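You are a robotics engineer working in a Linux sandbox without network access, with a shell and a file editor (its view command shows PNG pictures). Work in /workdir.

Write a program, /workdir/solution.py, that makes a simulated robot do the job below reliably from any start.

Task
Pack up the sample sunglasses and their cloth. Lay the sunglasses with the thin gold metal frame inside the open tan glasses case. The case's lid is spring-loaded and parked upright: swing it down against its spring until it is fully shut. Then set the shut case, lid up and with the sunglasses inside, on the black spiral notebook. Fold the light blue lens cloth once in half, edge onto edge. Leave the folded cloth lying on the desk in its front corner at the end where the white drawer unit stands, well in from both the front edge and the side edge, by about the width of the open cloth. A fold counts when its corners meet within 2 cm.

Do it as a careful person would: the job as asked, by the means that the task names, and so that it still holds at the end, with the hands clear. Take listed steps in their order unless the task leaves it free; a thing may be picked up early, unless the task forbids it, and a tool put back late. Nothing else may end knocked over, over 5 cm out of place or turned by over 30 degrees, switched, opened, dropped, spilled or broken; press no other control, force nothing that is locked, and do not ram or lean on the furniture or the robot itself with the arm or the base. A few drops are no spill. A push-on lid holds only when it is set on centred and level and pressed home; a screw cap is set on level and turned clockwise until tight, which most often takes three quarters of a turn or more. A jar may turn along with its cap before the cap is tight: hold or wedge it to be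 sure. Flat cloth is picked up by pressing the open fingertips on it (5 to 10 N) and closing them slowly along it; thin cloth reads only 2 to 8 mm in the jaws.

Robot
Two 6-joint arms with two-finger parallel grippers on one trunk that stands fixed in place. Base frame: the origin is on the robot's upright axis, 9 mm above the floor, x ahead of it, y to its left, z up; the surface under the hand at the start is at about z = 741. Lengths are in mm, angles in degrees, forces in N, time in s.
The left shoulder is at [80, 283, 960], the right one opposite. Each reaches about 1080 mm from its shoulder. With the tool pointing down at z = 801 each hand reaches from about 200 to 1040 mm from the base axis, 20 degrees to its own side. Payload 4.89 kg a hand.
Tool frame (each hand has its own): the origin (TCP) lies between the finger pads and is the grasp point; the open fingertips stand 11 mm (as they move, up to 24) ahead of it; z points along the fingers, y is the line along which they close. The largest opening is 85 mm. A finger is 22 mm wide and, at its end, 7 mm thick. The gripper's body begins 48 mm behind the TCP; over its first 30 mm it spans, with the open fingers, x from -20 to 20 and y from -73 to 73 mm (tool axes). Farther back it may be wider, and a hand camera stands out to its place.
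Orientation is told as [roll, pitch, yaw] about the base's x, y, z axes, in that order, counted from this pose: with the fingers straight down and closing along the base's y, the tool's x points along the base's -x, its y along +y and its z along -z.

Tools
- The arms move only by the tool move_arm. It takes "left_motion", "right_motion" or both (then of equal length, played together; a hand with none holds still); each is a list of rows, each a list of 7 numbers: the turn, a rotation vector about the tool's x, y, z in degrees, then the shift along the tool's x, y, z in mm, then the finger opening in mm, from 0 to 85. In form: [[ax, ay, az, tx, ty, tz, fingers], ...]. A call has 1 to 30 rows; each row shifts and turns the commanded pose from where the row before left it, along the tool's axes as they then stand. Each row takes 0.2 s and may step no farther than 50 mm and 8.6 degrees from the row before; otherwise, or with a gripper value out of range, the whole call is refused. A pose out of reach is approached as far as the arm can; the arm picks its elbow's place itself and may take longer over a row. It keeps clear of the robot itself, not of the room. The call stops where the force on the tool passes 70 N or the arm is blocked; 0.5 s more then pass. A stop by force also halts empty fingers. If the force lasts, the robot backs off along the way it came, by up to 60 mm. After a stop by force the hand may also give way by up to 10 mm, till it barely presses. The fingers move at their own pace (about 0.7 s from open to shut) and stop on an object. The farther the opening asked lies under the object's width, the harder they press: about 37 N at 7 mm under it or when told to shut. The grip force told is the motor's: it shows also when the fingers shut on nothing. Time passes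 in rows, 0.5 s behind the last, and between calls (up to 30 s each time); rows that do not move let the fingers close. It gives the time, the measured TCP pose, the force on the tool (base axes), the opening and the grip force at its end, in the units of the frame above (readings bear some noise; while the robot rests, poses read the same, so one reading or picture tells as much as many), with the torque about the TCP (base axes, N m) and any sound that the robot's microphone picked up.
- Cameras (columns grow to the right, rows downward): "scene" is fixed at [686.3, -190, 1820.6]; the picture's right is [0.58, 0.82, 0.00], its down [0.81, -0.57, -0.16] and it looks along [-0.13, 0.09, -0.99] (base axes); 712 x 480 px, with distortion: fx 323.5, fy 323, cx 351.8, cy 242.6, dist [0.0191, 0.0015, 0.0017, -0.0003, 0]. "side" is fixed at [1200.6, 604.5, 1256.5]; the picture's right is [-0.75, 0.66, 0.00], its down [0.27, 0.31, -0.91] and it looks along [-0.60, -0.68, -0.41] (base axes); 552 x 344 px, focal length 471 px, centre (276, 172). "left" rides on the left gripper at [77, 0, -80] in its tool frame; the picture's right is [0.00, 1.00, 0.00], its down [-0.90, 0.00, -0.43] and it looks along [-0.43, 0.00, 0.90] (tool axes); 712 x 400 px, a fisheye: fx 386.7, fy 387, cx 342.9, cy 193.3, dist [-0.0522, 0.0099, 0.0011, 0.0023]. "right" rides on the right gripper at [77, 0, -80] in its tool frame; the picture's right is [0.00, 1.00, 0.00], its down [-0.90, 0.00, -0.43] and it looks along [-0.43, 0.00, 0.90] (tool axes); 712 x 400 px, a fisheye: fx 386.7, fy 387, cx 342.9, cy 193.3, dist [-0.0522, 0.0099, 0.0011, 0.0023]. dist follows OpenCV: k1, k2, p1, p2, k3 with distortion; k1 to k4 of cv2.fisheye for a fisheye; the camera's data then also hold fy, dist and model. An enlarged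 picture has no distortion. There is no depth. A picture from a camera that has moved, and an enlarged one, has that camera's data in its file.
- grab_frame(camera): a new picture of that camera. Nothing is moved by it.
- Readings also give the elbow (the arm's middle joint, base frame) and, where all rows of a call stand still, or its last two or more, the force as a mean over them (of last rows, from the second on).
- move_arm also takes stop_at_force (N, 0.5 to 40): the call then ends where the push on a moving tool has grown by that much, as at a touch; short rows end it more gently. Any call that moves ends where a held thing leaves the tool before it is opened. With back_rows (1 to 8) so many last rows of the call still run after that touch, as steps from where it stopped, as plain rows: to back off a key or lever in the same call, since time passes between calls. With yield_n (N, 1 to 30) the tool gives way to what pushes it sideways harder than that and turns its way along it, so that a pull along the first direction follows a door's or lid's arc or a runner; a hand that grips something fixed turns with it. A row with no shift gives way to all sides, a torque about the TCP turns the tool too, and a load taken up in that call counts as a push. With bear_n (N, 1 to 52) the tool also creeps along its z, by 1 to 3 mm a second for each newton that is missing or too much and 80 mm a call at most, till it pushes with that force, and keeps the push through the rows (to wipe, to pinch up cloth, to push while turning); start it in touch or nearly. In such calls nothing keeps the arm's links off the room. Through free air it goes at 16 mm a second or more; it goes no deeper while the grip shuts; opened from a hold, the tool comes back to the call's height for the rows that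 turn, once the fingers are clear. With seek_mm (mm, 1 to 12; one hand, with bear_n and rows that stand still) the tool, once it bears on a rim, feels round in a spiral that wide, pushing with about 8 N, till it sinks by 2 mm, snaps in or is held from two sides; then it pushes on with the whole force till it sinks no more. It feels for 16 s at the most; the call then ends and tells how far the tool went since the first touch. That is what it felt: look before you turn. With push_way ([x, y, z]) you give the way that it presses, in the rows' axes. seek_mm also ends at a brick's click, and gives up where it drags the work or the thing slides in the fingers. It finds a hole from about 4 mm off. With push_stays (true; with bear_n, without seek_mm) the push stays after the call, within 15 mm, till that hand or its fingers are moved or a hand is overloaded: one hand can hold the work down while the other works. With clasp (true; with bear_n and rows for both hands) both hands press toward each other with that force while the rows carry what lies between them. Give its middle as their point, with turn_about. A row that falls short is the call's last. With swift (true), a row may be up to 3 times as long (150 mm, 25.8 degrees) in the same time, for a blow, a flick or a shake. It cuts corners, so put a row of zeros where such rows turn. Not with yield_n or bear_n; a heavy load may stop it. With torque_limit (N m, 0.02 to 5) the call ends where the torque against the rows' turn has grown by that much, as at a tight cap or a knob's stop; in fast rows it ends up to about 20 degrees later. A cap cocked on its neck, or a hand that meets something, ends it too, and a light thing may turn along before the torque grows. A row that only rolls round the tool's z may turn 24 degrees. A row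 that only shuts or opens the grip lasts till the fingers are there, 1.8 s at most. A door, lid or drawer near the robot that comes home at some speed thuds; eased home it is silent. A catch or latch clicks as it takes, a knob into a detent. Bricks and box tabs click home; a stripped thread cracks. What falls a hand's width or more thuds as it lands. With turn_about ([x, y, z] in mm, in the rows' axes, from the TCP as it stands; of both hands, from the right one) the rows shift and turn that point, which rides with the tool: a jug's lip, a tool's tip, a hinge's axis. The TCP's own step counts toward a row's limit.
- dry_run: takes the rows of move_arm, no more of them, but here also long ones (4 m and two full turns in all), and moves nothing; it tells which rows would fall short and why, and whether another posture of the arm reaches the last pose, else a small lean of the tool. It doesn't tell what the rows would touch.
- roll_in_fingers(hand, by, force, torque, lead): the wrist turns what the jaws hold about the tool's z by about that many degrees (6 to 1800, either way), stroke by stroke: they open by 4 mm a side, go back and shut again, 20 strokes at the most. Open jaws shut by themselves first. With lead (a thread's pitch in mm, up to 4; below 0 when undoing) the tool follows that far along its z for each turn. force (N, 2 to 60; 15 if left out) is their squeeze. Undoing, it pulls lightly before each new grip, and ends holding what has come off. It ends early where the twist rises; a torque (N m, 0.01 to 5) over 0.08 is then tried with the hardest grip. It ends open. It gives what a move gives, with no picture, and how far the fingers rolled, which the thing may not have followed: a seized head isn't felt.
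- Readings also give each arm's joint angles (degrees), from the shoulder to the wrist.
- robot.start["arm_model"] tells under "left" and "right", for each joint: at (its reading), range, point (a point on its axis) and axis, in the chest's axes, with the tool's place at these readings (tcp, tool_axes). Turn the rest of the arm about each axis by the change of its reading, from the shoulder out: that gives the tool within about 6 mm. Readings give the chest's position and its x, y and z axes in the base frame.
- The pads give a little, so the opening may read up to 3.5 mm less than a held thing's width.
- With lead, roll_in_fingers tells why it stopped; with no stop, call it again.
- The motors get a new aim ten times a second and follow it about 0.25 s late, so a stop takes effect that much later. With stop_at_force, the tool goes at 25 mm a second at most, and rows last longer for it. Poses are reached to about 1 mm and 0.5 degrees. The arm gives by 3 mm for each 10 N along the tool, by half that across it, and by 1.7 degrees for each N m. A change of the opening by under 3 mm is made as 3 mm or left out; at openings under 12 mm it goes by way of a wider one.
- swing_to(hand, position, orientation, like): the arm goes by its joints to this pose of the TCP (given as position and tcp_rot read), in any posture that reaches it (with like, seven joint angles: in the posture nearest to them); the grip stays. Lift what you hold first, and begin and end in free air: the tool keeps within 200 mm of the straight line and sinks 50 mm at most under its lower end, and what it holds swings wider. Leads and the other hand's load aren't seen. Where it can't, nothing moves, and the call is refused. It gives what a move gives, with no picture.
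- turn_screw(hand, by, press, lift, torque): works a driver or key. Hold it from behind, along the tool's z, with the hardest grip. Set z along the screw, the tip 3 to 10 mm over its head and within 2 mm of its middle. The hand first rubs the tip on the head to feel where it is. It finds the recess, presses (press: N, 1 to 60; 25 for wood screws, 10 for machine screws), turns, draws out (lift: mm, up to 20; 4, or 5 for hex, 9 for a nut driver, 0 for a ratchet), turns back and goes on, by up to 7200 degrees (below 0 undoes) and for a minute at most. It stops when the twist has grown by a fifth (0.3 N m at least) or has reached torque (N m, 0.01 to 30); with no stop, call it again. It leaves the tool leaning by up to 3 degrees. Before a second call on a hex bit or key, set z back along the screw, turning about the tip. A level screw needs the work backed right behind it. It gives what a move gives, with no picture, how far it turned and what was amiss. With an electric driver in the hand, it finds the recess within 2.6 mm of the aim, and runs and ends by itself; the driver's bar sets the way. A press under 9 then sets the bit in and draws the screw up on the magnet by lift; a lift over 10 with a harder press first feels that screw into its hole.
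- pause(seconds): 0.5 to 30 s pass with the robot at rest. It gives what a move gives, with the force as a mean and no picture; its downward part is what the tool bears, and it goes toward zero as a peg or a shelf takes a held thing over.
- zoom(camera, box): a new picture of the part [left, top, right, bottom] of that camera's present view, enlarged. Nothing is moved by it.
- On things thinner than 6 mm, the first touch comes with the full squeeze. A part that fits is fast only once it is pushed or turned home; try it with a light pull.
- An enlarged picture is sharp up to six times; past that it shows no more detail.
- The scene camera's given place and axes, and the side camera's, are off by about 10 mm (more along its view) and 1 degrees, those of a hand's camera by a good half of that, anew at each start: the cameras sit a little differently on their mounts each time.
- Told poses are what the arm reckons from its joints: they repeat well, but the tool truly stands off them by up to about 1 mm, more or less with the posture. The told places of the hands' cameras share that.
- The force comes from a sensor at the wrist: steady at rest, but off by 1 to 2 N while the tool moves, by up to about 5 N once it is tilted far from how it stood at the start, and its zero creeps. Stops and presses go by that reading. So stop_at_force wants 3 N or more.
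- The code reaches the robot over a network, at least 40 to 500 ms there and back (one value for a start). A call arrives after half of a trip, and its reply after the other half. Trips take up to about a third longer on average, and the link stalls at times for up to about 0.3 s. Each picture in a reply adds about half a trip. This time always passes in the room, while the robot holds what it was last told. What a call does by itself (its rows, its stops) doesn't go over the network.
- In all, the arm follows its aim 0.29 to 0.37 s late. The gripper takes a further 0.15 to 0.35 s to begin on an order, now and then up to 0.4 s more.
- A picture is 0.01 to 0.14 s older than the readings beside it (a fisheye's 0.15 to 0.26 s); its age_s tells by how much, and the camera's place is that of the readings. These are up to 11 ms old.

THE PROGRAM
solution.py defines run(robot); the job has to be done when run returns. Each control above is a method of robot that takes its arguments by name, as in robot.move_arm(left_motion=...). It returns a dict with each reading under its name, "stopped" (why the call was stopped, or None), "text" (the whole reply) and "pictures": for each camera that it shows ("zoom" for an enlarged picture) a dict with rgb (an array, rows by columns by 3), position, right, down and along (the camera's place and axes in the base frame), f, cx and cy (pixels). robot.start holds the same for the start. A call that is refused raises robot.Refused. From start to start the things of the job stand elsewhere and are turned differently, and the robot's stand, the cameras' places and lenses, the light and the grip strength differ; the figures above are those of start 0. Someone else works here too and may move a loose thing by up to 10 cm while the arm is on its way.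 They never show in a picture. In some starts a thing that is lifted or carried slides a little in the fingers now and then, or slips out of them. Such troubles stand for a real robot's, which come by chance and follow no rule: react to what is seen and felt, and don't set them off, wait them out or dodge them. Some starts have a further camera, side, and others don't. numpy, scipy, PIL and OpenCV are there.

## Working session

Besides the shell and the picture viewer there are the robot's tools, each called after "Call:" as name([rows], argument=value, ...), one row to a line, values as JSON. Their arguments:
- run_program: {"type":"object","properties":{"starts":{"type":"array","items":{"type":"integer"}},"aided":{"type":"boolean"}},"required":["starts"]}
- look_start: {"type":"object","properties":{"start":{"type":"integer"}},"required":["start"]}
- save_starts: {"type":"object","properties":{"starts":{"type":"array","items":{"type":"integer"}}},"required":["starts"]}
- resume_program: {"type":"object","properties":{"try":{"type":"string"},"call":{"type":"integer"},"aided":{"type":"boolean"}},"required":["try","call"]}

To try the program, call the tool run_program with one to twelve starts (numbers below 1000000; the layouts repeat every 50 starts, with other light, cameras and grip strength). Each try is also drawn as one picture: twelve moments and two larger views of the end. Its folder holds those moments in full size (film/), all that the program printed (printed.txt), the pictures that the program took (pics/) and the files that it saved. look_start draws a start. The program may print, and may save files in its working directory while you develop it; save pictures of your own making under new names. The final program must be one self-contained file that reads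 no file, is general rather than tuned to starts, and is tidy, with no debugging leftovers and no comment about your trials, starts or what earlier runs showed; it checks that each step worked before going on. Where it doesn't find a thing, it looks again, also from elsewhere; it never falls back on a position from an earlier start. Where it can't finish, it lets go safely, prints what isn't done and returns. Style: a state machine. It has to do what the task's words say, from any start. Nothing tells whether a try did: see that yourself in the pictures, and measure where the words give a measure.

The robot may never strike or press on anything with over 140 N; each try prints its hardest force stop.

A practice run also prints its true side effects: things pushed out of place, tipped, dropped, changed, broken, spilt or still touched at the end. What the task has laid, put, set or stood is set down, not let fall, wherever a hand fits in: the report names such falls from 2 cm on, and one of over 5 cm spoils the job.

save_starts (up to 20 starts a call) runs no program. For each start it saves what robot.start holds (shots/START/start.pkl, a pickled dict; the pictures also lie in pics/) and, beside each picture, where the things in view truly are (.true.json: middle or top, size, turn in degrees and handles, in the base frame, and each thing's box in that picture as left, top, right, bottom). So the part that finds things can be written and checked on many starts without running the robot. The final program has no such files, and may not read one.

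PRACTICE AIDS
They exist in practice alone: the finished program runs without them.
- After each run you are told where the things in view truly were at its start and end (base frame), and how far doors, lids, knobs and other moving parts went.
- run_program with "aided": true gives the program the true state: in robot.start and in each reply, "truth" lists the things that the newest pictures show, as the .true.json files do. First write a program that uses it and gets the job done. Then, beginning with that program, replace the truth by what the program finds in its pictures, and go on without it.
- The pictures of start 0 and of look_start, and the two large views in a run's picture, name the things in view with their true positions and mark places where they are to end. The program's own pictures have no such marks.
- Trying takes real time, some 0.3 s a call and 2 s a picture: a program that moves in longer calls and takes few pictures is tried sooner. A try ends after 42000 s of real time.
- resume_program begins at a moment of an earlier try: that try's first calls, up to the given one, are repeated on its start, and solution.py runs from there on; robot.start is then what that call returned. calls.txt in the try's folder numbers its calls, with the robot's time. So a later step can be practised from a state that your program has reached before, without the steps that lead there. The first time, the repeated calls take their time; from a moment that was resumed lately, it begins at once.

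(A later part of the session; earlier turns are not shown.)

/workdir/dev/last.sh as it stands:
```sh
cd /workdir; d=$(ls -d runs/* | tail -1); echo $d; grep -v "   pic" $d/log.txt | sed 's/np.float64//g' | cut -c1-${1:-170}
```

Call:
run_program(starts=[401,408,417,418,426,429,430,431,433,435], aided=true)

```text
start 401: the program ran to its end; ended at 196 s after 103 calls; force stops 0; side effects: none; picture: runs/044_start401/film.png
truly, at the start (base frame, mm): gold sunglasses middle [328.0, 470.0, 758.0], turned -69.0 degrees; tan case top [493.0, 446.0, 745.0], turned -128.0 degrees; tan case lid middle [541.0, 408.0, 800.0], turned to 100.0 degrees (shut 0.0, open 100.0); tan glasses case middle [493.0, 446.0, 753.0], turned -128.0 degrees; notebook middle [497.0, 147.0, 749.0], turned -68.0 degrees; lens cloth middle [521.0, -83.0, 742.0], its own corners [[434.0, -23.0, 742.0], [461.0, -171.0, 742.0], [609.0, -143.0, 743.0], [581.0, 4.0, 742.0]], 100% lying open; desk right corner top [522.0, -88.0, 742.0], turned -84.0 degrees; caliper slide middle [710.0, 2.0, 745.0], slid to 0.0 (shut 0.0, open 150.0); caliper middle [715.0, -66.0, 745.0], turned -84.0 degrees; eraser middle [701.0, 108.0, 748.0], turned -14.0 degrees; gold sunglasses inner arm middle [333.0, 486.0, 750.0], turned to -0.0 degrees (shut 0.0, open 86.0); gold sunglasses outer arm middle [345.0, 464.0, 745.0], turned to 1.2 degrees (shut 0.0, open 86.0); black felt pen cap middle [740.0, 261.0, 749.0], turned -114.0 degrees; black felt pen middle [845.0, 621.0, 748.0], turned -42.0 degrees
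truly, at the end (base frame, mm): gold sunglasses middle [500.0, 437.0, 763.0], turned -129.0 degrees; tan case top [496.0, 443.0, 745.0], turned -127.0 degrees; tan case lid middle [496.0, 443.0, 779.0], turned to 0.0 degrees (shut 0.0, open 100.0); tan glasses case middle [496.0, 443.0, 753.0], turned -127.0 degrees; notebook middle [497.0, 147.0, 749.0], turned -68.0 degrees; lens cloth middle [521.0, -83.0, 742.0], its own corners [[434.0, -23.0, 742.0], [461.0, -171.0, 742.0], [609.0, -143.0, 743.0], [581.0, 4.0, 742.0]], 100% lying open; desk right corner top [522.0, -88.0, 742.0], turned -84.0 degrees; gold sunglasses inner arm middle [499.0, 454.0, 754.0], turned to -0.0 degrees (shut 0.0, open 86.0); gold sunglasses outer arm middle [480.0, 437.0, 752.0], turned to 1.3 degrees (shut 0.0, open 86.0); black felt pen cap middle [740.0, 261.0, 749.0], turned -114.0 degrees; ruler roller middle [847.0, 378.0, 751.0], turned to 0.1 degrees (shut 0.0, open 360.0); rolling ruler middle [864.0, 390.0, 752.0], turned -54.0 degrees; black felt pen middle [845.0, 621.0, 748.0], turned -42.0 degrees; sports frame study sheet middle [912.0, 439.0, 742.0], its own corners [[758.0, 525.0, 743.0], [790.0, 311.0, 742.0], [1067.0, 352.0, 742.0], [1035.0, 566.0, 743.0]], 100% lying open; eraser middle [701.0, 108.0, 748.0], turned -14.0 degrees; sunglasses sketch middle [821.0, 721.0, 742.0], its own corners [[645.0, 734.0, 742.0], [764.0, 554.0, 742.0], [997.0, 709.0, 742.0], [877.0, 889.0, 743.0]], 100% lying open
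truly, parts that move: tan case lid turns from 0 (shut) to 100 (open) degrees: 100 at the start, 0 to 100 on the way, 0 at the end; caliper slide slides from 0 (shut) to 150 (open) mm: 0 at the start, 0 to 0 on the way, 0 at the end; gold sunglasses inner arm turns from 0 (shut) to 86 (open) degrees: -0 at the start, -0 to 0.1 on the way, -0 at the end; gold sunglasses outer arm turns from 0 (shut) to 86 (open) degrees: 1.2 at the start, 0.8 to 1.7 on the way, 1.3 at the end; ruler roller turns from 0 (shut) to 360 (open) degrees: 0.1 at the start, 0.1 to 0.1 on the way, 0.1 at the end

start 408: the program ran to its end; ended at 173 s after 98 calls; force stops 0; side effects: none; picture: runs/044_start408/film.png
truly, at the start (base frame, mm): gold sunglasses middle [400.0, 497.0, 766.0], turned 150.0 degrees; tan case top [531.0, 216.0, 752.0], turned -122.0 degrees; tan case lid middle [583.0, 183.0, 808.0], turned to 100.0 degrees (shut 0.0, open 100.0); tan glasses case middle [531.0, 216.0, 761.0], turned -122.0 degrees; notebook middle [393.0, 7.0, 756.0], turned -83.0 degrees; lens cloth middle [503.0, -178.0, 750.0], its own corners [[421.0, -111.0, 750.0], [435.0, -260.0, 750.0], [584.0, -246.0, 750.0], [570.0, -96.0, 750.0]], 100% lying open; desk right corner top [503.0, -183.0, 750.0], turned -88.0 degrees; caliper slide middle [698.0, -109.0, 753.0], slid to 0.0 (shut 0.0, open 150.0); caliper middle [697.0, -177.0, 752.0], turned -88.0 degrees; eraser middle [698.0, -3.0, 756.0], turned -18.0 degrees; gold sunglasses inner arm middle [405.0, 480.0, 757.0], turned to -0.0 degrees (shut 0.0, open 86.0); gold sunglasses outer arm middle [382.0, 491.0, 752.0], turned to 1.2 degrees (shut 0.0, open 86.0); black felt pen cap middle [750.0, 147.0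, 756.0], turned -119.0 degrees
truly, at the end (base frame, mm): gold sunglasses middle [541.0, 206.0, 768.0], turned -121.0 degrees; tan case top [540.0, 210.0, 752.0], turned -122.0 degrees; tan case lid middle [540.0, 210.0, 787.0], turned to -0.0 degrees (shut 0.0, open 100.0); tan glasses case middle [540.0, 210.0, 761.0], turned -122.0 degrees; notebook middle [393.0, 7.0, 756.0], turned -83.0 degrees; lens cloth middle [503.0, -178.0, 750.0], its own corners [[421.0, -111.0, 750.0], [435.0, -260.0, 750.0], [584.0, -246.0, 750.0], [570.0, -96.0, 750.0]], 100% lying open; desk right corner top [503.0, -183.0, 750.0], turned -88.0 degrees; gold sunglasses inner arm middle [557.0, 211.0, 760.0], turned to -0.0 degrees (shut 0.0, open 86.0); gold sunglasses outer arm middle [547.0, 189.0, 755.0], turned to 1.3 degrees (shut 0.0, open 86.0); black felt pen cap middle [750.0, 147.0, 756.0], turned -119.0 degrees; eraser middle [698.0, -3.0, 756.0], turned -18.0 degrees; ruler roller middle [866.0, 254.0, 759.0], turned to 0.1 degrees (shut 0.0, open 360.0); rolling ruler middle [884.0, 265.0, 760.0], turned -59.0 degrees; caliper slide middle [698.0, -109.0, 753.0], slid to 0.0 (shut 0.0, open 150.0); sports frame study sheet middle [937.0, 308.0, 750.0], its own corners [[791.0, 407.0, 751.0], [804.0, 192.0, 750.0], [1083.0, 209.0, 750.0], [1070.0, 425.0, 750.0]], 100% lying open; caliper middle [697.0, -177.0, 752.0], turned -88.0 degrees
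truly, parts that move: tan case lid turns from 0 (shut) to 100 (open) degrees: 100 at the start, -0 to 100 on the way, -0 at the end; caliper slide slides from 0 (shut) to 150 (open) mm: 0 at the start, 0 to 0 on the way, 0 at the end; gold sunglasses inner arm turns from 0 (shut) to 86 (open) degrees: -0 at the start, -0 to 0.1 on the way, -0 at the end; gold sunglasses outer arm turns from 0 (shut) to 86 (open) degrees: 1.2 at the start, 1.2 to 2.8 on the way, 1.3 at the end; ruler roller turns from 0 (shut) to 360 (open) degrees: 0.1 at the start, 0.1 to 0.1 on the way, 0.1 at the end

start 417: the program ran to its end; ended at 105 s after 51 calls; force stops 0; side effects: none; picture: runs/044_start417/film.png
truly, at the start (base frame, mm): gold sunglasses middle [395.0, 520.0, 760.0], turned 172.0 degrees; tan case top [501.0, 310.0, 747.0], turned -154.0 degrees; tan case lid middle [527.0, 255.0, 802.0], turned to 100.0 degrees (shut 0.0, open 100.0); tan glasses case middle [501.0, 310.0, 755.0], turned -154.0 degrees; notebook middle [453.0, 71.0, 751.0], turned -60.0 degrees; lens cloth middle [522.0, -136.0, 744.0], its own corners [[437.0, -72.0, 744.0], [458.0, -221.0, 744.0], [607.0, -199.0, 744.0], [585.0, -51.0, 744.0]], 100% lying open; desk right corner top [522.0, -141.0, 744.0], turned -86.0 degrees; gold sunglasses inner arm middle [406.0, 507.0, 752.0], turned to -0.0 degrees (shut 0.0, open 86.0); gold sunglasses outer arm middle [381.0, 508.0, 747.0], turned to 1.2 degrees (shut 0.0, open 86.0); caliper middle [716.0, -126.0, 747.0], turned -86.0 degrees; caliper slide middle [713.0, -58.0, 747.0], slid to 0.0 (shut 0.0, open 150.0); eraser middle [709.0, 48.0, 750.0], turned -16.0 degrees; black felt pen cap middle [754.0, 200.0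, 751.0], turned -116.0 degrees
truly, at the end (base frame, mm): gold sunglasses middle [500.0, 292.0, 765.0], turned -164.0 degrees; tan case top [504.0, 308.0, 747.0], turned -155.0 degrees; tan case lid middle [504.0, 308.0, 781.0], turned to 0.0 degrees (shut 0.0, open 100.0); tan glasses case middle [504.0, 308.0, 755.0], turned -155.0 degrees; notebook middle [453.0, 71.0, 751.0], turned -60.0 degrees; lens cloth middle [522.0, -136.0, 744.0], its own corners [[437.0, -72.0, 744.0], [458.0, -221.0, 744.0], [607.0, -199.0, 744.0], [585.0, -51.0, 744.0]], 100% lying open; desk right corner top [522.0, -141.0, 744.0], turned -86.0 degrees; black felt pen cap middle [754.0, 200.0, 751.0], turned -116.0 degrees; eraser middle [709.0, 48.0, 750.0], turned -16.0 degrees; ruler roller middle [866.0, 312.0, 753.0], turned to 0.1 degrees (shut 0.0, open 360.0); rolling ruler middle [883.0, 324.0, 754.0], turned -56.0 degrees; sports frame study sheet middle [934.0, 370.0, 744.0], its own corners [[783.0, 462.0, 745.0], [806.0, 248.0, 744.0], [1084.0, 278.0, 744.0], [1061.0, 492.0, 745.0]], 100% lying open
truly, parts that move: tan case lid turns from 0 (shut) to 100 (open) degrees: 100 at the start, -0 to 100 on the way, 0 at the end; gold sunglasses inner arm turns from 0 (shut) to 86 (open) degrees: -0 at the start, -0 to 0.1 on the way, -0 at the end; gold sunglasses outer arm turns from 0 (shut) to 86 (open) degrees: 1.2 at the start, 1.2 to 1.8 on the way, 1.4 at the end; caliper slide slides from 0 (shut) to 150 (open) mm: 0 at the start, 0 to 0 on the way, 0 at the end; ruler roller turns from 0 (shut) to 360 (open) degrees: 0.1 at the start, 0.1 to 0.1 on the way, 0.1 at the end

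start 418: the program ran to its end; ended at 441 s after 237 calls; force stops 0; side effects: none; picture: runs/044_start418/film.png
truly, at the start (base frame, mm): gold sunglasses middle [359.0, 366.0, 770.0], turned -105.0 degrees; tan case top [498.0, 203.0, 756.0], turned -148.0 degrees; tan case lid middle [531.0, 152.0, 812.0], turned to 100.0 degrees (shut 0.0, open 100.0); tan glasses case middle [498.0, 203.0, 765.0], turned -148.0 degrees; notebook middle [457.0, 7.0, 760.0], turned 2.0 degrees; lens cloth middle [494.0, -192.0, 754.0], its own corners [[411.0, -125.0, 754.0], [427.0, -274.0, 754.0], [576.0, -259.0, 754.0], [560.0, -110.0, 754.0]], 100% lying open; desk right corner top [494.0, -197.0, 754.0], turned -88.0 degrees; caliper middle [688.0, -189.0, 756.0], turned -88.0 degrees; caliper slide middle [688.0, -122.0, 757.0], slid to 0.0 (shut 0.0, open 150.0); eraser middle [688.0, -15.0, 760.0], turned -18.0 degrees; gold sunglasses outer arm middle [369.0, 351.0, 757.0], turned to 1.2 degrees (shut 0.0, open 86.0); gold sunglasses inner arm middle [374.0, 376.0, 761.0], turned to -0.0 degrees (shut 0.0, open 86.0); black felt pen cap middle [738.0, 135.0, 761.0], turned -118.0 degrees
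truly, at the end (base frame, mm): gold sunglasses middle [504.0, 192.0, 775.0], turned -149.0 degrees; tan case top [501.0, 200.0, 756.0], turned -148.0 degrees; tan case lid middle [501.0, 200.0, 791.0], turned to 0.0 degrees (shut 0.0, open 100.0); tan glasses case middle [501.0, 200.0, 765.0], turned -148.0 degrees; notebook middle [457.0, 7.0, 760.0], turned 2.0 degrees; lens cloth middle [494.0, -192.0, 754.0], its own corners [[411.0, -125.0, 754.0], [427.0, -274.0, 754.0], [576.0, -259.0, 754.0], [560.0, -110.0, 754.0]], 100% lying open; desk right corner top [494.0, -197.0, 754.0], turned -88.0 degrees; black felt pen cap middle [738.0, 135.0, 761.0], turned -118.0 degrees; eraser middle [688.0, -15.0, 760.0], turned -18.0 degrees; ruler roller middle [854.0, 243.0, 763.0], turned to 0.1 degrees (shut 0.0, open 360.0); rolling ruler middle [872.0, 254.0, 764.0], turned -59.0 degrees; caliper slide middle [688.0, -122.0, 757.0], slid to 0.0 (shut 0.0, open 150.0); caliper middle [688.0, -189.0, 756.0], turned -88.0 degrees; sports frame study sheet middle [924.0, 298.0, 754.0], its own corners [[778.0, 396.0, 755.0], [793.0, 180.0, 754.0], [1071.0, 200.0, 754.0], [1056.0, 415.0, 754.0]], 100% lying open
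truly, parts that move: tan case lid turns from 0 (shut) to 100 (open) degrees: 100 at the start, 0 to 100 on the way, 0 at the end; caliper slide slides from 0 (shut) to 150 (open) mm: 0 at the start, 0 to 0 on the way, 0 at the end; gold sunglasses outer arm turns from 0 (shut) to 86 (open) degrees: 1.2 at the start, 0.7 to 2.6 on the way, 1.3 at the end; gold sunglasses inner arm turns from 0 (shut) to 86 (open) degrees: -0 at the start, -0 to -0 on the way, -0 at the end; ruler roller turns from 0 (shut) to 360 (open) degrees: 0.1 at the start, 0.1 to 0.1 on the way, 0.1 at the end

start 426: the program ran to its end; ended at 120 s after 58 calls; force stops 0; side effects: none; picture: runs/044_start426/film.png
truly, at the start (base frame, mm): gold sunglasses middle [314.0, 75.0, 761.0], turned 84.0 degrees; tan case top [528.0, 420.0, 747.0], turned -120.0 degrees; tan case lid middle [581.0, 390.0, 803.0], turned to 100.0 degrees (shut 0.0, open 100.0); tan glasses case middle [528.0, 420.0, 755.0], turned -120.0 degrees; notebook middle [437.0, 56.0, 751.0], turned 0.0 degrees; lens cloth middle [463.0, -166.0, 745.0], its own corners [[382.0, -97.0, 745.0], [394.0, -246.0, 745.0], [544.0, -235.0, 745.0], [532.0, -85.0, 745.0]], 100% lying open; desk right corner top [463.0, -171.0, 744.0], turned -90.0 degrees; caliper slide middle [659.0, -101.0, 748.0], slid to 0.0 (shut 0.0, open 150.0); eraser middle [662.0, 6.0, 751.0], turned -20.0 degrees; caliper middle [657.0, -168.0, 747.0], turned -90.0 degrees; black felt pen cap middle [716.0, 154.0, 751.0], turned -120.0 degrees; black felt pen middle [858.0, 502.0, 750.0], turned -48.0 degrees; sunglasses sketch middle [844.0, 604.0, 745.0], its own corners [[670.0, 634.0, 745.0], [771.0, 443.0, 745.0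], [1018.0, 573.0, 745.0], [917.0, 764.0, 745.0]], 100% lying open; gold sunglasses inner arm middle [301.0, 63.0, 752.0], turned to -0.0 degrees (shut 0.0, open 86.0); gold sunglasses outer arm middle [301.0, 88.0, 747.0], turned to 1.2 degrees (shut 0.0, open 86.0)
truly, at the end (base frame, mm): gold sunglasses middle [540.0, 408.0, 763.0], turned 68.0 degrees; tan case top [538.0, 414.0, 747.0], turned -121.0 degrees; tan case lid middle [538.0, 414.0, 781.0], turned to -0.0 degrees (shut 0.0, open 100.0); tan glasses case middle [538.0, 414.0, 755.0], turned -121.0 degrees; notebook middle [437.0, 56.0, 751.0], turned 0.0 degrees; lens cloth middle [463.0, -166.0, 745.0], its own corners [[382.0, -97.0, 745.0], [394.0, -246.0, 745.0], [544.0, -235.0, 745.0], [532.0, -85.0, 745.0]], 100% lying open; desk right corner top [463.0, -171.0, 744.0], turned -90.0 degrees; gold sunglasses inner arm middle [525.0, 400.0, 754.0], turned to -0.0 degrees (shut 0.0, open 86.0); gold sunglasses outer arm middle [532.0, 424.0, 749.0], turned to 1.3 degrees (shut 0.0, open 86.0); black felt pen middle [858.0, 502.0, 750.0], turned -48.0 degrees; ruler roller middle [835.0, 260.0, 753.0], turned to 0.1 degrees (shut 0.0, open 360.0); black felt pen cap middle [716.0, 154.0, 751.0], turned -120.0 degrees; rolling ruler middle [853.0, 270.0, 755.0], turned -60.0 degrees; sunglasses sketch middle [844.0, 604.0, 745.0], its own corners [[670.0, 634.0, 745.0], [771.0, 443.0, 745.0], [1018.0, 573.0, 745.0], [917.0, 764.0, 745.0]], 100% lying open; sports frame study sheet middle [906.0, 313.0, 745.0], its own corners [[762.0, 414.0, 745.0], [771.0, 199.0, 745.0], [1050.0, 211.0, 745.0], [1041.0, 427.0, 745.0]], 100% lying open; caliper middle [657.0, -168.0, 747.0], turned -90.0 degrees
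truly, parts that move: tan case lid turns from 0 (shut) to 100 (open) degrees: 100 at the start, -0 to 100 on the way, -0 at the end; caliper slide slides from 0 (shut) to 150 (open) mm: 0 at the start, 0 to 0 on the way, 0 at the end; gold sunglasses inner arm turns from 0 (shut) to 86 (open) degrees: -0 at the start, -0 to -0 on the way, -0 at the end; gold sunglasses outer arm turns from 0 (shut) to 86 (open) degrees: 1.2 at the start, 1.2 to 4.2 on the way, 1.3 at the end; ruler roller turns from 0 (shut) to 360 (open) degrees: 0.1 at the start, 0.1 to 0.1 on the way, 0.1 at the end

start 429: the program ran to its end; ended at 635 s after 373 calls; force stops 0; side effects: none; picture: runs/044_start429/film.png
truly, at the start (base frame, mm): gold sunglasses middle [297.0, 285.0, 761.0], turned 97.0 degrees; tan case top [483.0, 315.0, 747.0], turned -125.0 degrees; tan case lid middle [533.0, 280.0, 803.0], turned to 100.0 degrees (shut 0.0, open 100.0); tan glasses case middle [483.0, 315.0, 756.0], turned -125.0 degrees; notebook middle [434.0, 114.0, 751.0], turned 102.0 degrees; lens cloth middle [490.0, -114.0, 745.0], its own corners [[404.0, -51.0, 745.0], [427.0, -200.0, 745.0], [575.0, -176.0, 745.0], [552.0, -28.0, 745.0]], 100% lying open; desk right corner top [490.0, -119.0, 745.0], turned -85.0 degrees; caliper middle [683.0, -101.0, 747.0], turned -85.0 degrees; caliper slide middle [680.0, -34.0, 748.0], slid to 0.0 (shut 0.0, open 150.0); eraser middle [674.0, 73.0, 751.0], turned -15.0 degrees; black felt pen cap middle [717.0, 225.0, 751.0], turned -115.0 degrees
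truly, at the end (base frame, mm): gold sunglasses middle [513.0, 261.0, 766.0], turned 75.0 degrees; tan case top [592.0, 269.0, 747.0], turned -135.0 degrees; tan case lid middle [635.0, 226.0, 803.0], turned to 100.0 degrees (shut 0.0, open 100.0); tan glasses case middle [592.0, 269.0, 756.0], turned -135.0 degrees; notebook middle [436.0, 102.0, 751.0], turned 97.0 degrees; lens cloth middle [490.0, -114.0, 745.0], its own corners [[404.0, -51.0, 745.0], [427.0, -200.0, 745.0], [575.0, -176.0, 745.0], [552.0, -28.0, 745.0]], 100% lying open; desk right corner top [490.0, -119.0, 745.0], turned -85.0 degrees; gold sunglasses inner arm middle [502.0, 251.0, 755.0], turned to -0.0 degrees (shut 0.0, open 86.0); gold sunglasses outer arm middle [507.0, 275.0, 749.0], turned to 1.2 degrees (shut 0.0, open 86.0); black felt pen cap middle [717.0, 225.0, 751.0], turned -115.0 degrees; eraser middle [674.0, 73.0, 751.0], turned -15.0 degrees; caliper slide middle [680.0, -34.0, 748.0], slid to 0.0 (shut 0.0, open 150.0); ruler roller middle [827.0, 339.0, 754.0], turned to 0.1 degrees (shut 0.0, open 360.0); rolling ruler middle [844.0, 351.0, 755.0], turned -56.0 degrees
truly, parts that move: tan case lid turns from 0 (shut) to 100 (open) degrees: 100 at the start, 100 to 100 on the way, 100 at the end; caliper slide slides from 0 (shut) to 150 (open) mm: 0 at the start, 0 to 0 on the way, 0 at the end; gold sunglasses outer arm turns from 0 (shut) to 86 (open) degrees: 1.2 at the start, 0.7 to 8.9 on the way, 1.2 at the end; ruler roller turns from 0 (shut) to 360 (open) degrees: 0.1 at the start, 0.1 to 0.1 on the way, 0.1 at the end; gold sunglasses inner arm turns from 0 (shut) to 86 (open) degrees: -0 at the start, -0 to 3.7 on the way, -0 at the end
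Stopped because no progress at 'check_open_case'. Not done: lay the sunglasses in the case; shut the lid; set the case on the notebook; fold the cloth and leave it in the desk's corner.

start 430: the program ran to its end; ended at 192 s after 107 calls; force stops 0; side effects: none; picture: runs/044_start430/film.png
truly, at the start (base frame, mm): gold sunglasses middle [342.0, 390.0, 775.0], turned 109.0 degrees; tan case top [397.0, 217.0, 761.0], turned -148.0 degrees; tan case lid middle [430.0, 165.0, 817.0], turned to 100.0 degrees (shut 0.0, open 100.0); tan glasses case middle [397.0, 217.0, 770.0], turned -148.0 degrees; notebook middle [457.0, -32.0, 765.0], turned -174.0 degrees; lens cloth middle [455.0, -232.0, 759.0], its own corners [[377.0, -159.0, 759.0], [382.0, -309.0, 759.0], [532.0, -304.0, 759.0], [527.0, -155.0, 759.0]], 100% lying open; desk right corner top [455.0, -237.0, 759.0], turned -92.0 degrees; caliper slide middle [654.0, -176.0, 762.0], slid to 0.0 (shut 0.0, open 150.0); caliper middle [648.0, -243.0, 761.0], turned -92.0 degrees; eraser middle [661.0, -69.0, 765.0], turned -22.0 degrees; gold sunglasses inner arm middle [335.0, 374.0, 766.0], turned to -0.0 degrees (shut 0.0, open 86.0); gold sunglasses outer arm middle [325.0, 397.0, 761.0], turned to 1.2 degrees (shut 0.0, open 86.0); black felt pen cap middle [722.0, 76.0, 765.0], turned -122.0 degrees; black felt pen middle [880.0, 417.0, 764.0], turned -51.0 degrees; ruler roller middle [845.0, 176.0, 768.0], turned to 0.1 degrees (shut 0.0, open 360.0); sunglasses sketch middle [871.0, 519.0, 759.0], its own corners [[698.0, 558.0, 759.0], [790.0, 362.0, 759.0], [1043.0, 481.0, 759.0], [951.0, 677.0, 759.0]], 100% lying open
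truly, at the end (base frame, mm): gold sunglasses middle [404.0, 201.0, 766.0], turned -146.0 degrees; tan case top [404.0, 207.0, 761.0], turned -150.0 degrees; tan case lid middle [404.0, 207.0, 796.0], turned to -0.0 degrees (shut 0.0, open 100.0); tan glasses case middle [404.0, 207.0, 770.0], turned -150.0 degrees; notebook middle [457.0, -32.0, 765.0], turned -174.0 degrees; lens cloth middle [455.0, -232.0, 759.0], its own corners [[377.0, -159.0, 759.0], [382.0, -309.0, 759.0], [532.0, -304.0, 759.0], [527.0, -155.0, 759.0]], 100% lying open; desk right corner top [455.0, -237.0, 759.0], turned -92.0 degrees; gold sunglasses inner arm middle [410.0, 214.0, 778.0], turned to -0.0 degrees (shut 0.0, open 86.0); gold sunglasses outer arm middle [389.0, 201.0, 783.0], turned to 1.3 degrees (shut 0.0, open 86.0); black felt pen cap middle [722.0, 76.0, 765.0], turned -122.0 degrees; caliper middle [648.0, -243.0, 761.0], turned -92.0 degrees; caliper slide middle [654.0, -176.0, 762.0], slid to 0.0 (shut 0.0, open 150.0); eraser middle [661.0, -69.0, 765.0], turned -22.0 degrees
truly, parts that move: tan case lid turns from 0 (shut) to 100 (open) degrees: 100 at the start, -0 to 100 on the way, -0 at the end; caliper slide slides from 0 (shut) to 150 (open) mm: 0 at the start, 0 to 0 on the way, 0 at the end; gold sunglasses inner arm turns from 0 (shut) to 86 (open) degrees: -0 at the start, -0 to 0.1 on the way, -0 at the end; gold sunglasses outer arm turns from 0 (shut) to 86 (open) degrees: 1.2 at the start, 0.8 to 4.9 on the way, 1.3 at the end; ruler roller turns from 0 (shut) to 360 (open) degrees: 0.1 at the start, 0.1 to 0.1 on the way, 0.1 at the end

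start 431: the program ran to its end; ended at 176 s after 87 calls; force stops 0; side effects: none; picture: runs/044_start431/film.png
truly, at the start (base frame, mm): gold sunglasses middle [400.0, 417.0, 759.0], turned 40.0 degrees; tan case top [528.0, 213.0, 745.0], turned -167.0 degrees; tan case lid middle [542.0, 153.0, 801.0], turned to 100.0 degrees (shut 0.0, open 100.0); tan glasses case middle [528.0, 213.0, 754.0], turned -167.0 degrees; notebook middle [464.0, 21.0, 749.0], turned 12.0 degrees; lens cloth middle [483.0, -236.0, 743.0], its own corners [[407.0, -163.0, 743.0], [409.0, -312.0, 743.0], [559.0, -310.0, 743.0], [557.0, -160.0, 743.0]], 100% lying open; desk right corner top [483.0, -241.0, 743.0], turned -93.0 degrees; caliper slide middle [683.0, -184.0, 746.0], slid to 0.0 (shut 0.0, open 150.0); eraser middle [692.0, -78.0, 749.0], turned -23.0 degrees; caliper middle [676.0, -251.0, 745.0], turned -93.0 degrees; gold sunglasses inner arm middle [383.0, 417.0, 750.0], turned to -0.0 degrees (shut 0.0, open 86.0); gold sunglasses outer arm middle [400.0, 435.0, 746.0], turned to 1.2 degrees (shut 0.0, open 86.0); black felt pen cap middle [756.0, 67.0, 750.0], turned -123.0 degrees
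truly, at the end (base frame, mm): gold sunglasses middle [533.0, 201.0, 750.0], turned 19.0 degrees; tan case top [531.0, 203.0, 745.0], turned -168.0 degrees; tan case lid middle [531.0, 203.0, 780.0], turned to -0.0 degrees (shut 0.0, open 100.0); tan glasses case middle [531.0, 203.0, 754.0], turned -168.0 degrees; notebook middle [464.0, 21.0, 749.0], turned 12.0 degrees; lens cloth middle [483.0, -236.0, 743.0], its own corners [[407.0, -163.0, 743.0], [409.0, -312.0, 743.0], [559.0, -310.0, 743.0], [557.0, -160.0, 743.0]], 100% lying open; desk right corner top [483.0, -241.0, 743.0], turned -93.0 degrees; gold sunglasses outer arm middle [548.0, 197.0, 767.0], turned to 1.3 degrees (shut 0.0, open 86.0); gold sunglasses inner arm middle [524.0, 189.0, 762.0], turned to -0.0 degrees (shut 0.0, open 86.0); black felt pen cap middle [756.0, 67.0, 750.0], turned -123.0 degrees; ruler roller middle [881.0, 164.0, 752.0], turned to 0.1 degrees (shut 0.0, open 360.0); rolling ruler middle [900.0, 173.0, 753.0], turned -64.0 degrees; eraser middle [692.0, -78.0, 749.0], turned -23.0 degrees; caliper middle [676.0, -251.0, 745.0], turned -93.0 degrees; caliper slide middle [683.0, -184.0, 746.0], slid to 0.0 (shut 0.0, open 150.0); sports frame study sheet middle [956.0, 212.0, 743.0], its own corners [[819.0, 323.0, 744.0], [814.0, 107.0, 743.0], [1093.0, 102.0, 743.0], [1098.0, 318.0, 743.0]], 100% lying open
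truly, parts that move: tan case lid turns from 0 (shut) to 100 (open) degrees: 100 at the start, -0 to 100 on the way, -0 at the end; caliper slide slides from 0 (shut) to 150 (open) mm: 0 at the start, 0 to 0 on the way, 0 at the end; gold sunglasses inner arm turns from 0 (shut) to 86 (open) degrees: -0 at the start, -0 to -0 on the way, -0 at the end; gold sunglasses outer arm turns from 0 (shut) to 86 (open) degrees: 1.2 at the start, 1 to 2.6 on the way, 1.3 at the end; ruler roller turns from 0 (shut) to 360 (open) degrees: 0.1 at the start, 0.1 to 0.1 on the way, 0.1 at the end

start 433: the program ran to its end; ended at 175 s after 103 calls; force stops 0; side effects: none; picture: runs/044_start433/film.png
truly, at the start (base frame, mm): gold sunglasses middle [307.0, 159.0, 770.0], turned -80.0 degrees; tan case top [437.0, 350.0, 756.0], turned -103.0 degrees; tan case lid middle [497.0, 335.0, 812.0], turned to 100.0 degrees (shut 0.0, open 100.0); tan glasses case middle [437.0, 350.0, 765.0], turned -103.0 degrees; notebook middle [447.0, 19.0, 760.0], turned 5.0 degrees; lens cloth middle [493.0, -177.0, 754.0], its own corners [[407.0, -115.0, 754.0], [430.0, -263.0, 754.0], [579.0, -240.0, 754.0], [556.0, -92.0, 754.0]], 100% lying open; desk right corner top [493.0, -182.0, 754.0], turned -85.0 degrees; caliper slide middle [684.0, -98.0, 757.0], slid to 0.0 (shut 0.0, open 150.0); caliper middle [687.0, -165.0, 756.0], turned -85.0 degrees; black felt pen middle [837.0, 517.0, 759.0], turned -44.0 degrees; eraser middle [678.0, 8.0, 760.0], turned -15.0 degrees; ruler roller middle [832.0, 274.0, 763.0], turned to 0.1 degrees (shut 0.0, open 360.0); rolling ruler middle [849.0, 286.0, 764.0], turned -56.0 degrees; sunglasses sketch middle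 [816.0, 618.0, 754.0], its own corners [[640.0, 635.0, 754.0], [755.0, 453.0, 754.0], [992.0, 601.0, 754.0], [877.0, 784.0, 754.0]], 100% lying open; black felt pen cap middle [721.0, 161.0, 761.0], turned -115.0 degrees; sports frame study sheet middle [899.0, 333.0, 754.0], its own corners [[748.0, 423.0, 755.0], [773.0, 209.0, 754.0], [1051.0, 242.0, 754.0], [1025.0, 456.0, 754.0]], 100% lying open
truly, at the end (base frame, mm): gold sunglasses middle [382.0, 316.0, 774.0], turned 25.0 degrees; tan case top [440.0, 371.0, 756.0], turned -109.0 degrees; tan case lid middle [498.0, 351.0, 812.0], turned to 100.0 degrees (shut 0.0, open 100.0); tan glasses case middle [440.0, 371.0, 765.0], turned -109.0 degrees; notebook middle [447.0, 19.0, 760.0], turned 5.0 degrees; lens cloth middle [493.0, -177.0, 754.0], its own corners [[407.0, -115.0, 754.0], [430.0, -263.0, 754.0], [579.0, -240.0, 754.0], [556.0, -92.0, 754.0]], 100% lying open; desk right corner top [493.0, -182.0, 754.0], turned -85.0 degrees; sunglasses sketch middle [816.0, 618.0, 754.0], its own corners [[640.0, 635.0, 754.0], [755.0, 453.0, 754.0], [992.0, 601.0, 754.0], [877.0, 784.0, 754.0]], 100% lying open; black felt pen middle [837.0, 517.0, 759.0], turned -44.0 degrees; caliper middle [687.0, -165.0, 756.0], turned -85.0 degrees
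truly, parts that move: tan case lid turns from 0 (shut) to 100 (open) degrees: 100 at the start, 100 to 100 on the way, 100 at the end; caliper slide slides from 0 (shut) to 150 (open) mm: 0 at the start, 0 to 0 on the way, 0 at the end; ruler roller turns from 0 (shut) to 360 (open) degrees: 0.1 at the start, 0.1 to 0.1 on the way, 0.1 at the end; gold sunglasses inner arm turns from 0 (shut) to 86 (open) degrees: -0 at the start, -0 to 0.5 on the way, -0 at the end; gold sunglasses outer arm turns from 0 (shut) to 86 (open) degrees: 1.2 at the start, 1.2 to 4.7 on the way, 1.3 at the end
Stopped because no picture shows the gold sunglasses. Not done: lay the sunglasses in the case; shut the lid; set the case on the notebook; fold the cloth and leave it in the desk's corner.

start 435: the program ran to its end; ended at 216 s after 100 calls; force stops 0; side effects: none; picture: runs/044_start435/film.png
truly, at the start (base frame, mm): gold sunglasses middle [377.0, 306.0, 764.0], turned 137.0 degrees; tan case top [537.0, 366.0, 750.0], turned -128.0 degrees; tan case lid middle [585.0, 328.0, 806.0], turned to 100.0 degrees (shut 0.0, open 100.0); tan glasses case middle [537.0, 366.0, 759.0], turned -128.0 degrees; notebook middle [459.0, 33.0, 754.0], turned -172.0 degrees; lens cloth middle [538.0, -162.0, 748.0], its own corners [[450.0, -102.0, 748.0], [477.0, -250.0, 748.0], [625.0, -222.0, 748.0], [598.0, -75.0, 748.0]], 100% lying open; desk right corner top [538.0, -167.0, 748.0], turned -83.0 degrees; gold sunglasses inner arm middle [379.0, 289.0, 755.0], turned to -0.0 degrees (shut 0.0, open 86.0); gold sunglasses outer arm middle [359.0, 305.0, 750.0], turned to 1.2 degrees (shut 0.0, open 86.0); caliper slide middle [726.0, -77.0, 751.0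], slid to 0.0 (shut 0.0, open 150.0); caliper middle [731.0, -144.0, 750.0], turned -83.0 degrees; eraser middle [717.0, 29.0, 754.0], turned -13.0 degrees; black felt pen cap middle [755.0, 183.0, 754.0], turned -114.0 degrees
truly, at the end (base frame, mm): gold sunglasses middle [546.0, 356.0, 755.0], turned -118.0 degrees; tan case top [544.0, 359.0, 750.0], turned -129.0 degrees; tan case lid middle [544.0, 359.0, 785.0], turned to -0.0 degrees (shut 0.0, open 100.0); tan glasses case middle [544.0, 359.0, 759.0], turned -129.0 degrees; notebook middle [459.0, 33.0, 754.0], turned -172.0 degrees; lens cloth middle [538.0, -162.0, 748.0], its own corners [[450.0, -102.0, 748.0], [477.0, -250.0, 748.0], [625.0, -222.0, 748.0], [598.0, -75.0, 748.0]], 100% lying open; desk right corner top [538.0, -167.0, 748.0], turned -83.0 degrees; gold sunglasses outer arm middle [532.0, 349.0, 772.0], turned to 1.3 degrees (shut 0.0, open 86.0); gold sunglasses inner arm middle [545.0, 371.0, 767.0], turned to -0.0 degrees (shut 0.0, open 86.0); black felt pen cap middle [755.0, 183.0, 754.0], turned -114.0 degrees; ruler roller middle [862.0, 300.0, 757.0], turned to 0.1 degrees (shut 0.0, open 360.0); rolling ruler middle [879.0, 312.0, 758.0], turned -54.0 degrees; black felt pen middle [860.0, 543.0, 753.0], turned -42.0 degrees; sports frame study sheet middle [928.0, 360.0, 748.0], its own corners [[774.0, 446.0, 749.0], [806.0, 233.0, 748.0], [1082.0, 274.0, 748.0], [1050.0, 488.0, 748.0]], 100% lying open; eraser middle [717.0, 29.0, 754.0], turned -13.0 degrees; sunglasses sketch middle [836.0, 643.0, 748.0], its own corners [[659.0, 655.0, 748.0], [780.0, 475.0, 748.0], [1012.0, 631.0, 748.0], [891.0, 810.0, 748.0]], 100% lying open
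truly, parts that move: tan case lid turns from 0 (shut) to 100 (open) degrees: 100 at the start, -0 to 100 on the way, -0 at the end; gold sunglasses inner arm turns from 0 (shut) to 86 (open) degrees: -0 at the start, -0 to -0 on the way, -0 at the end; gold sunglasses outer arm turns from 0 (shut) to 86 (open) degrees: 1.2 at the start, 1.2 to 4.8 on the way, 1.3 at the end; caliper slide slides from 0 (shut) to 150 (open) mm: 0 at the start, 0 to 0 on the way, 0 at the end; ruler roller turns from 0 (shut) to 360 (open) degrees: 0.1 at the start, 0.1 to 0.1 on the way, 0.1 at the end
```

```bash
cd /workdir && for s in 401 408 417 418 426 429 430 431 433 435; do echo == $s; grep RESULT runs/044_start$s/log.txt | sed 's/RESULT //; s/ arms.*casetilt/ ct/; s/  */ /g'; done
```

```text
== 401
drop 0.56 [ 58.6 -109.1 18. ] yaw 6 tilt 101 z [-2. 37.] ct 0
-> take_glasses [ 58.6 -109.1 18. ] yaw 6 tilt 101 z [-2. 37.] ct 0
drop 0.34 [ 46. -101.1 18. ] yaw 13 tilt 101 z [-2. 37.] ct 0
-> take_glasses [ 46. -101.1 18. ] yaw 13 tilt 101 z [-2. 37.] ct 0
-> shut_lid [ 2.4 8.2 20. ] yaw -2 tilt 101 z [ 1. 40.] ct 0
== 408
drop 0.46 [ -96. -123.7 15.1] yaw -115 tilt 1 z [ 4.1 26.1] ct 0
-> take_glasses [ -96. -123.7 15.1] yaw -115 tilt 1 z [ 4.1 26.1] ct 0
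drop 0.50 [-46. -90.7 22.1] yaw -58 tilt 12 z [-1.9 46.1] ct 0
-> take_glasses [-46. -90.7 22.1] yaw -58 tilt 12 z [-1.9 46.1] ct 0
-> shut_lid [ 2. 2.5 17.1] yaw -3 tilt 1 z [ 6.1 29.1] ct 0
== 417
drop 0.86 [10.6 12.6 19.7] yaw -9 tilt 101 z [ 0.7 39.7] ct 0
-> shut_lid [10.6 12.6 19.7] yaw -9 tilt 101 z [ 0.7 39.7] ct 0
== 418
drop 0.53 [ 23.4 -51.2 17.8] yaw -3 tilt 101 z [-2.2 36.8] ct 0
-> take_glasses [ 23.4 -51.2 17.8] yaw -3 tilt 101 z [-2.2 36.8] ct 0
-> take_glasses [ 21. -53.2 17.8] yaw -10 tilt 100 z [-2.2 36.8] ct 0
-> take_glasses [ 24.1 -53. 17.8] yaw -8 tilt 101 z [-2.2 36.8] ct 0
-> take_glasses [ 23.5 -56.1 17.8] yaw -11 tilt 101 z [-2.2 36.8] ct 0
-> take_glasses [ 24.1 -58.8 17.8] yaw -11 tilt 101 z [-2.2 36.8] ct 0
-> take_glasses [ 23.3 -64.2 17.8] yaw -8 tilt 100 z [-2.2 36.8] ct 0
-> take_glasses [ 20. -71.5 17.8] yaw -4 tilt 100 z [-2.2 36.8] ct 0
drop 0.37 [ 14.4 -75.1 17.8] yaw -5 tilt 101 z [-2.2 36.8] ct 0
-> take_glasses [ 14.4 -75.1 17.8] yaw -5 tilt 101 z [-2.2 36.8] ct 0
-> shut_lid [ 1.4 8.4 19.8] yaw -1 tilt 101 z [-0.2 39.8] ct 0
== 426
drop 0.95 [16.3 -2.2 22.6] yaw -175 tilt 8 z [ 3.6 42.6] ct 0
-> nudge_glasses [16.3 -2.2 22.6] yaw -175 tilt 8 z [ 3.6 42.6] ct 0
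-> shut_lid [ 5.3 0.8 17.6] yaw -174 tilt 1 z [ 6.6 28.6] ct 0
== 429
drop 0.64 [ 51.5 -54.3 20.2] yaw -159 tilt 13 z [ 1.2 38.2] ct 0
-> take_glasses [ 51.5 -54.3 20.2] yaw -159 tilt 13 z [ 1.2 38.2] ct 0
-> take_glasses [ 52.1 -50.5 20.2] yaw -155 tilt 12 z [ 1.2 38.2] ct 0
-> take_glasses [ 47.9 -55.1 22.2] yaw -174 tilt 6 z [ 6.2 39.2] ct 0
-> take_glasses [ 48.6 -49.9 21.2] yaw -166 tilt 18 z [ 5.2 36.2] ct 0
-> take_glasses [ 46.9 -47.3 21.2] yaw -174 tilt 18 z [ 6.2 36.2] ct 0
-> take_glasses [ 50.1 -45.5 21.2] yaw -170 tilt 19 z [ 6.2 37.2] ct 0
-> take_glasses [ 53.6 -44.3 22.2] yaw -166 tilt 21 z [ 4.2 39.2] ct 0
-> take_glasses [ 57.7 -46.6 21.2] yaw -150 tilt 19 z [ 1.2 42.2] ct 0
-> take_glasses [ 56.2 -49.7 20.2] yaw -160 tilt 13 z [ 1.2 38.2] ct 0
-> take_glasses [ 57.4 -49.9 21.2] yaw -149 tilt 17 z [ 4.2 38.2] ct 0
-> take_glasses [ 57.4 -49.9 20.2] yaw -159 tilt 13 z [ 1.2 38.2] ct 0
-> take_glasses [ 59.6 -50.6 21.2] yaw -148 tilt 17 z [ 3.2 38.2] ct 0
-> take_glasses [ 60. -50. 20.2] yaw -161 tilt 13 z [ 1.2 38.2] ct 0
== 430
drop 0.72 [ -28.8 -104.6 17.2] yaw -16 tilt 100 z [-1.8 37.2] ct 0
-> take_glasses [ -28.8 -104.6 17.2] yaw -16 tilt 100 z [-1.8 37.2] ct 0
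drop 0.77 [ -4.1 -18.5 29.2] yaw -14 tilt 119 z [-0.8 59.2] ct 0
-> nudge_glasses [ -4.1 -18.5 29.2] yaw -14 tilt 119 z [-0.8 59.2] ct 0
-> centre_glasses [11.2 10.8 6.2] yaw -1 tilt 161 z [-8.8 21.2] ct 0
-> shut_lid [3.8 2.4 6.2] yaw -2 tilt 161 z [-8.8 21.2] ct 0
== 431
drop 0.54 [ 31.2 -100.6 2.9] yaw -158 tilt 161 z [-12.1 17.9] ct 0
-> take_glasses [ 31.2 -100.6 3.9] yaw -158 tilt 161 z [-11.1 17.9] ct 0
drop 0.90 [-15.6 3.6 10.9] yaw -174 tilt 156 z [-14.1 36.9] ct 0
-> nudge_glasses [-15.6 3.6 10.9] yaw -174 tilt 156 z [-14.1 36.9] ct 0
-> centre_glasses [-8.5 3. 5.9] yaw -174 tilt 161 z [-9.1 20.9] ct 0
-> shut_lid [-3. 4.8 5.9] yaw -177 tilt 161 z [-9.1 20.9] ct 0
== 433
drop 0.72 [ 72. -18.3 25.9] yaw 122 tilt 34 z [-0.1 51.9] ct 0
-> take_glasses [ 72. -18.3 25.9] yaw 122 tilt 34 z [-0.1 51.9] ct 0
-> take_glasses [ 70.9 -21.4 24.9] yaw 132 tilt 35 z [-1.1 50.9] ct 0
-> take_glasses [ 70.9 -36.9 18.9] yaw 134 tilt 51 z [-2.1 38.9] ct 0
== 435
drop 0.32 [ 93.2 -59.2 20.5] yaw -97 tilt 14 z [ 2.5 38.5] ct 0
-> take_glasses [ 93.2 -59.2 20.5] yaw -97 tilt 14 z [ 2.5 38.5] ct 0
drop 0.26 [ 41.5 -35.1 24.5] yaw -43 tilt 120 z [-13.5 63.5] ct 0
-> take_glasses [ 40.1 -34.9 23.5] yaw -53 tilt 135 z [-15.5 62.5] ct 0
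-> shut_lid [ 2.6 -1.8 6.5] yaw 11 tilt 161 z [-8.5 21.5] ct 0
```

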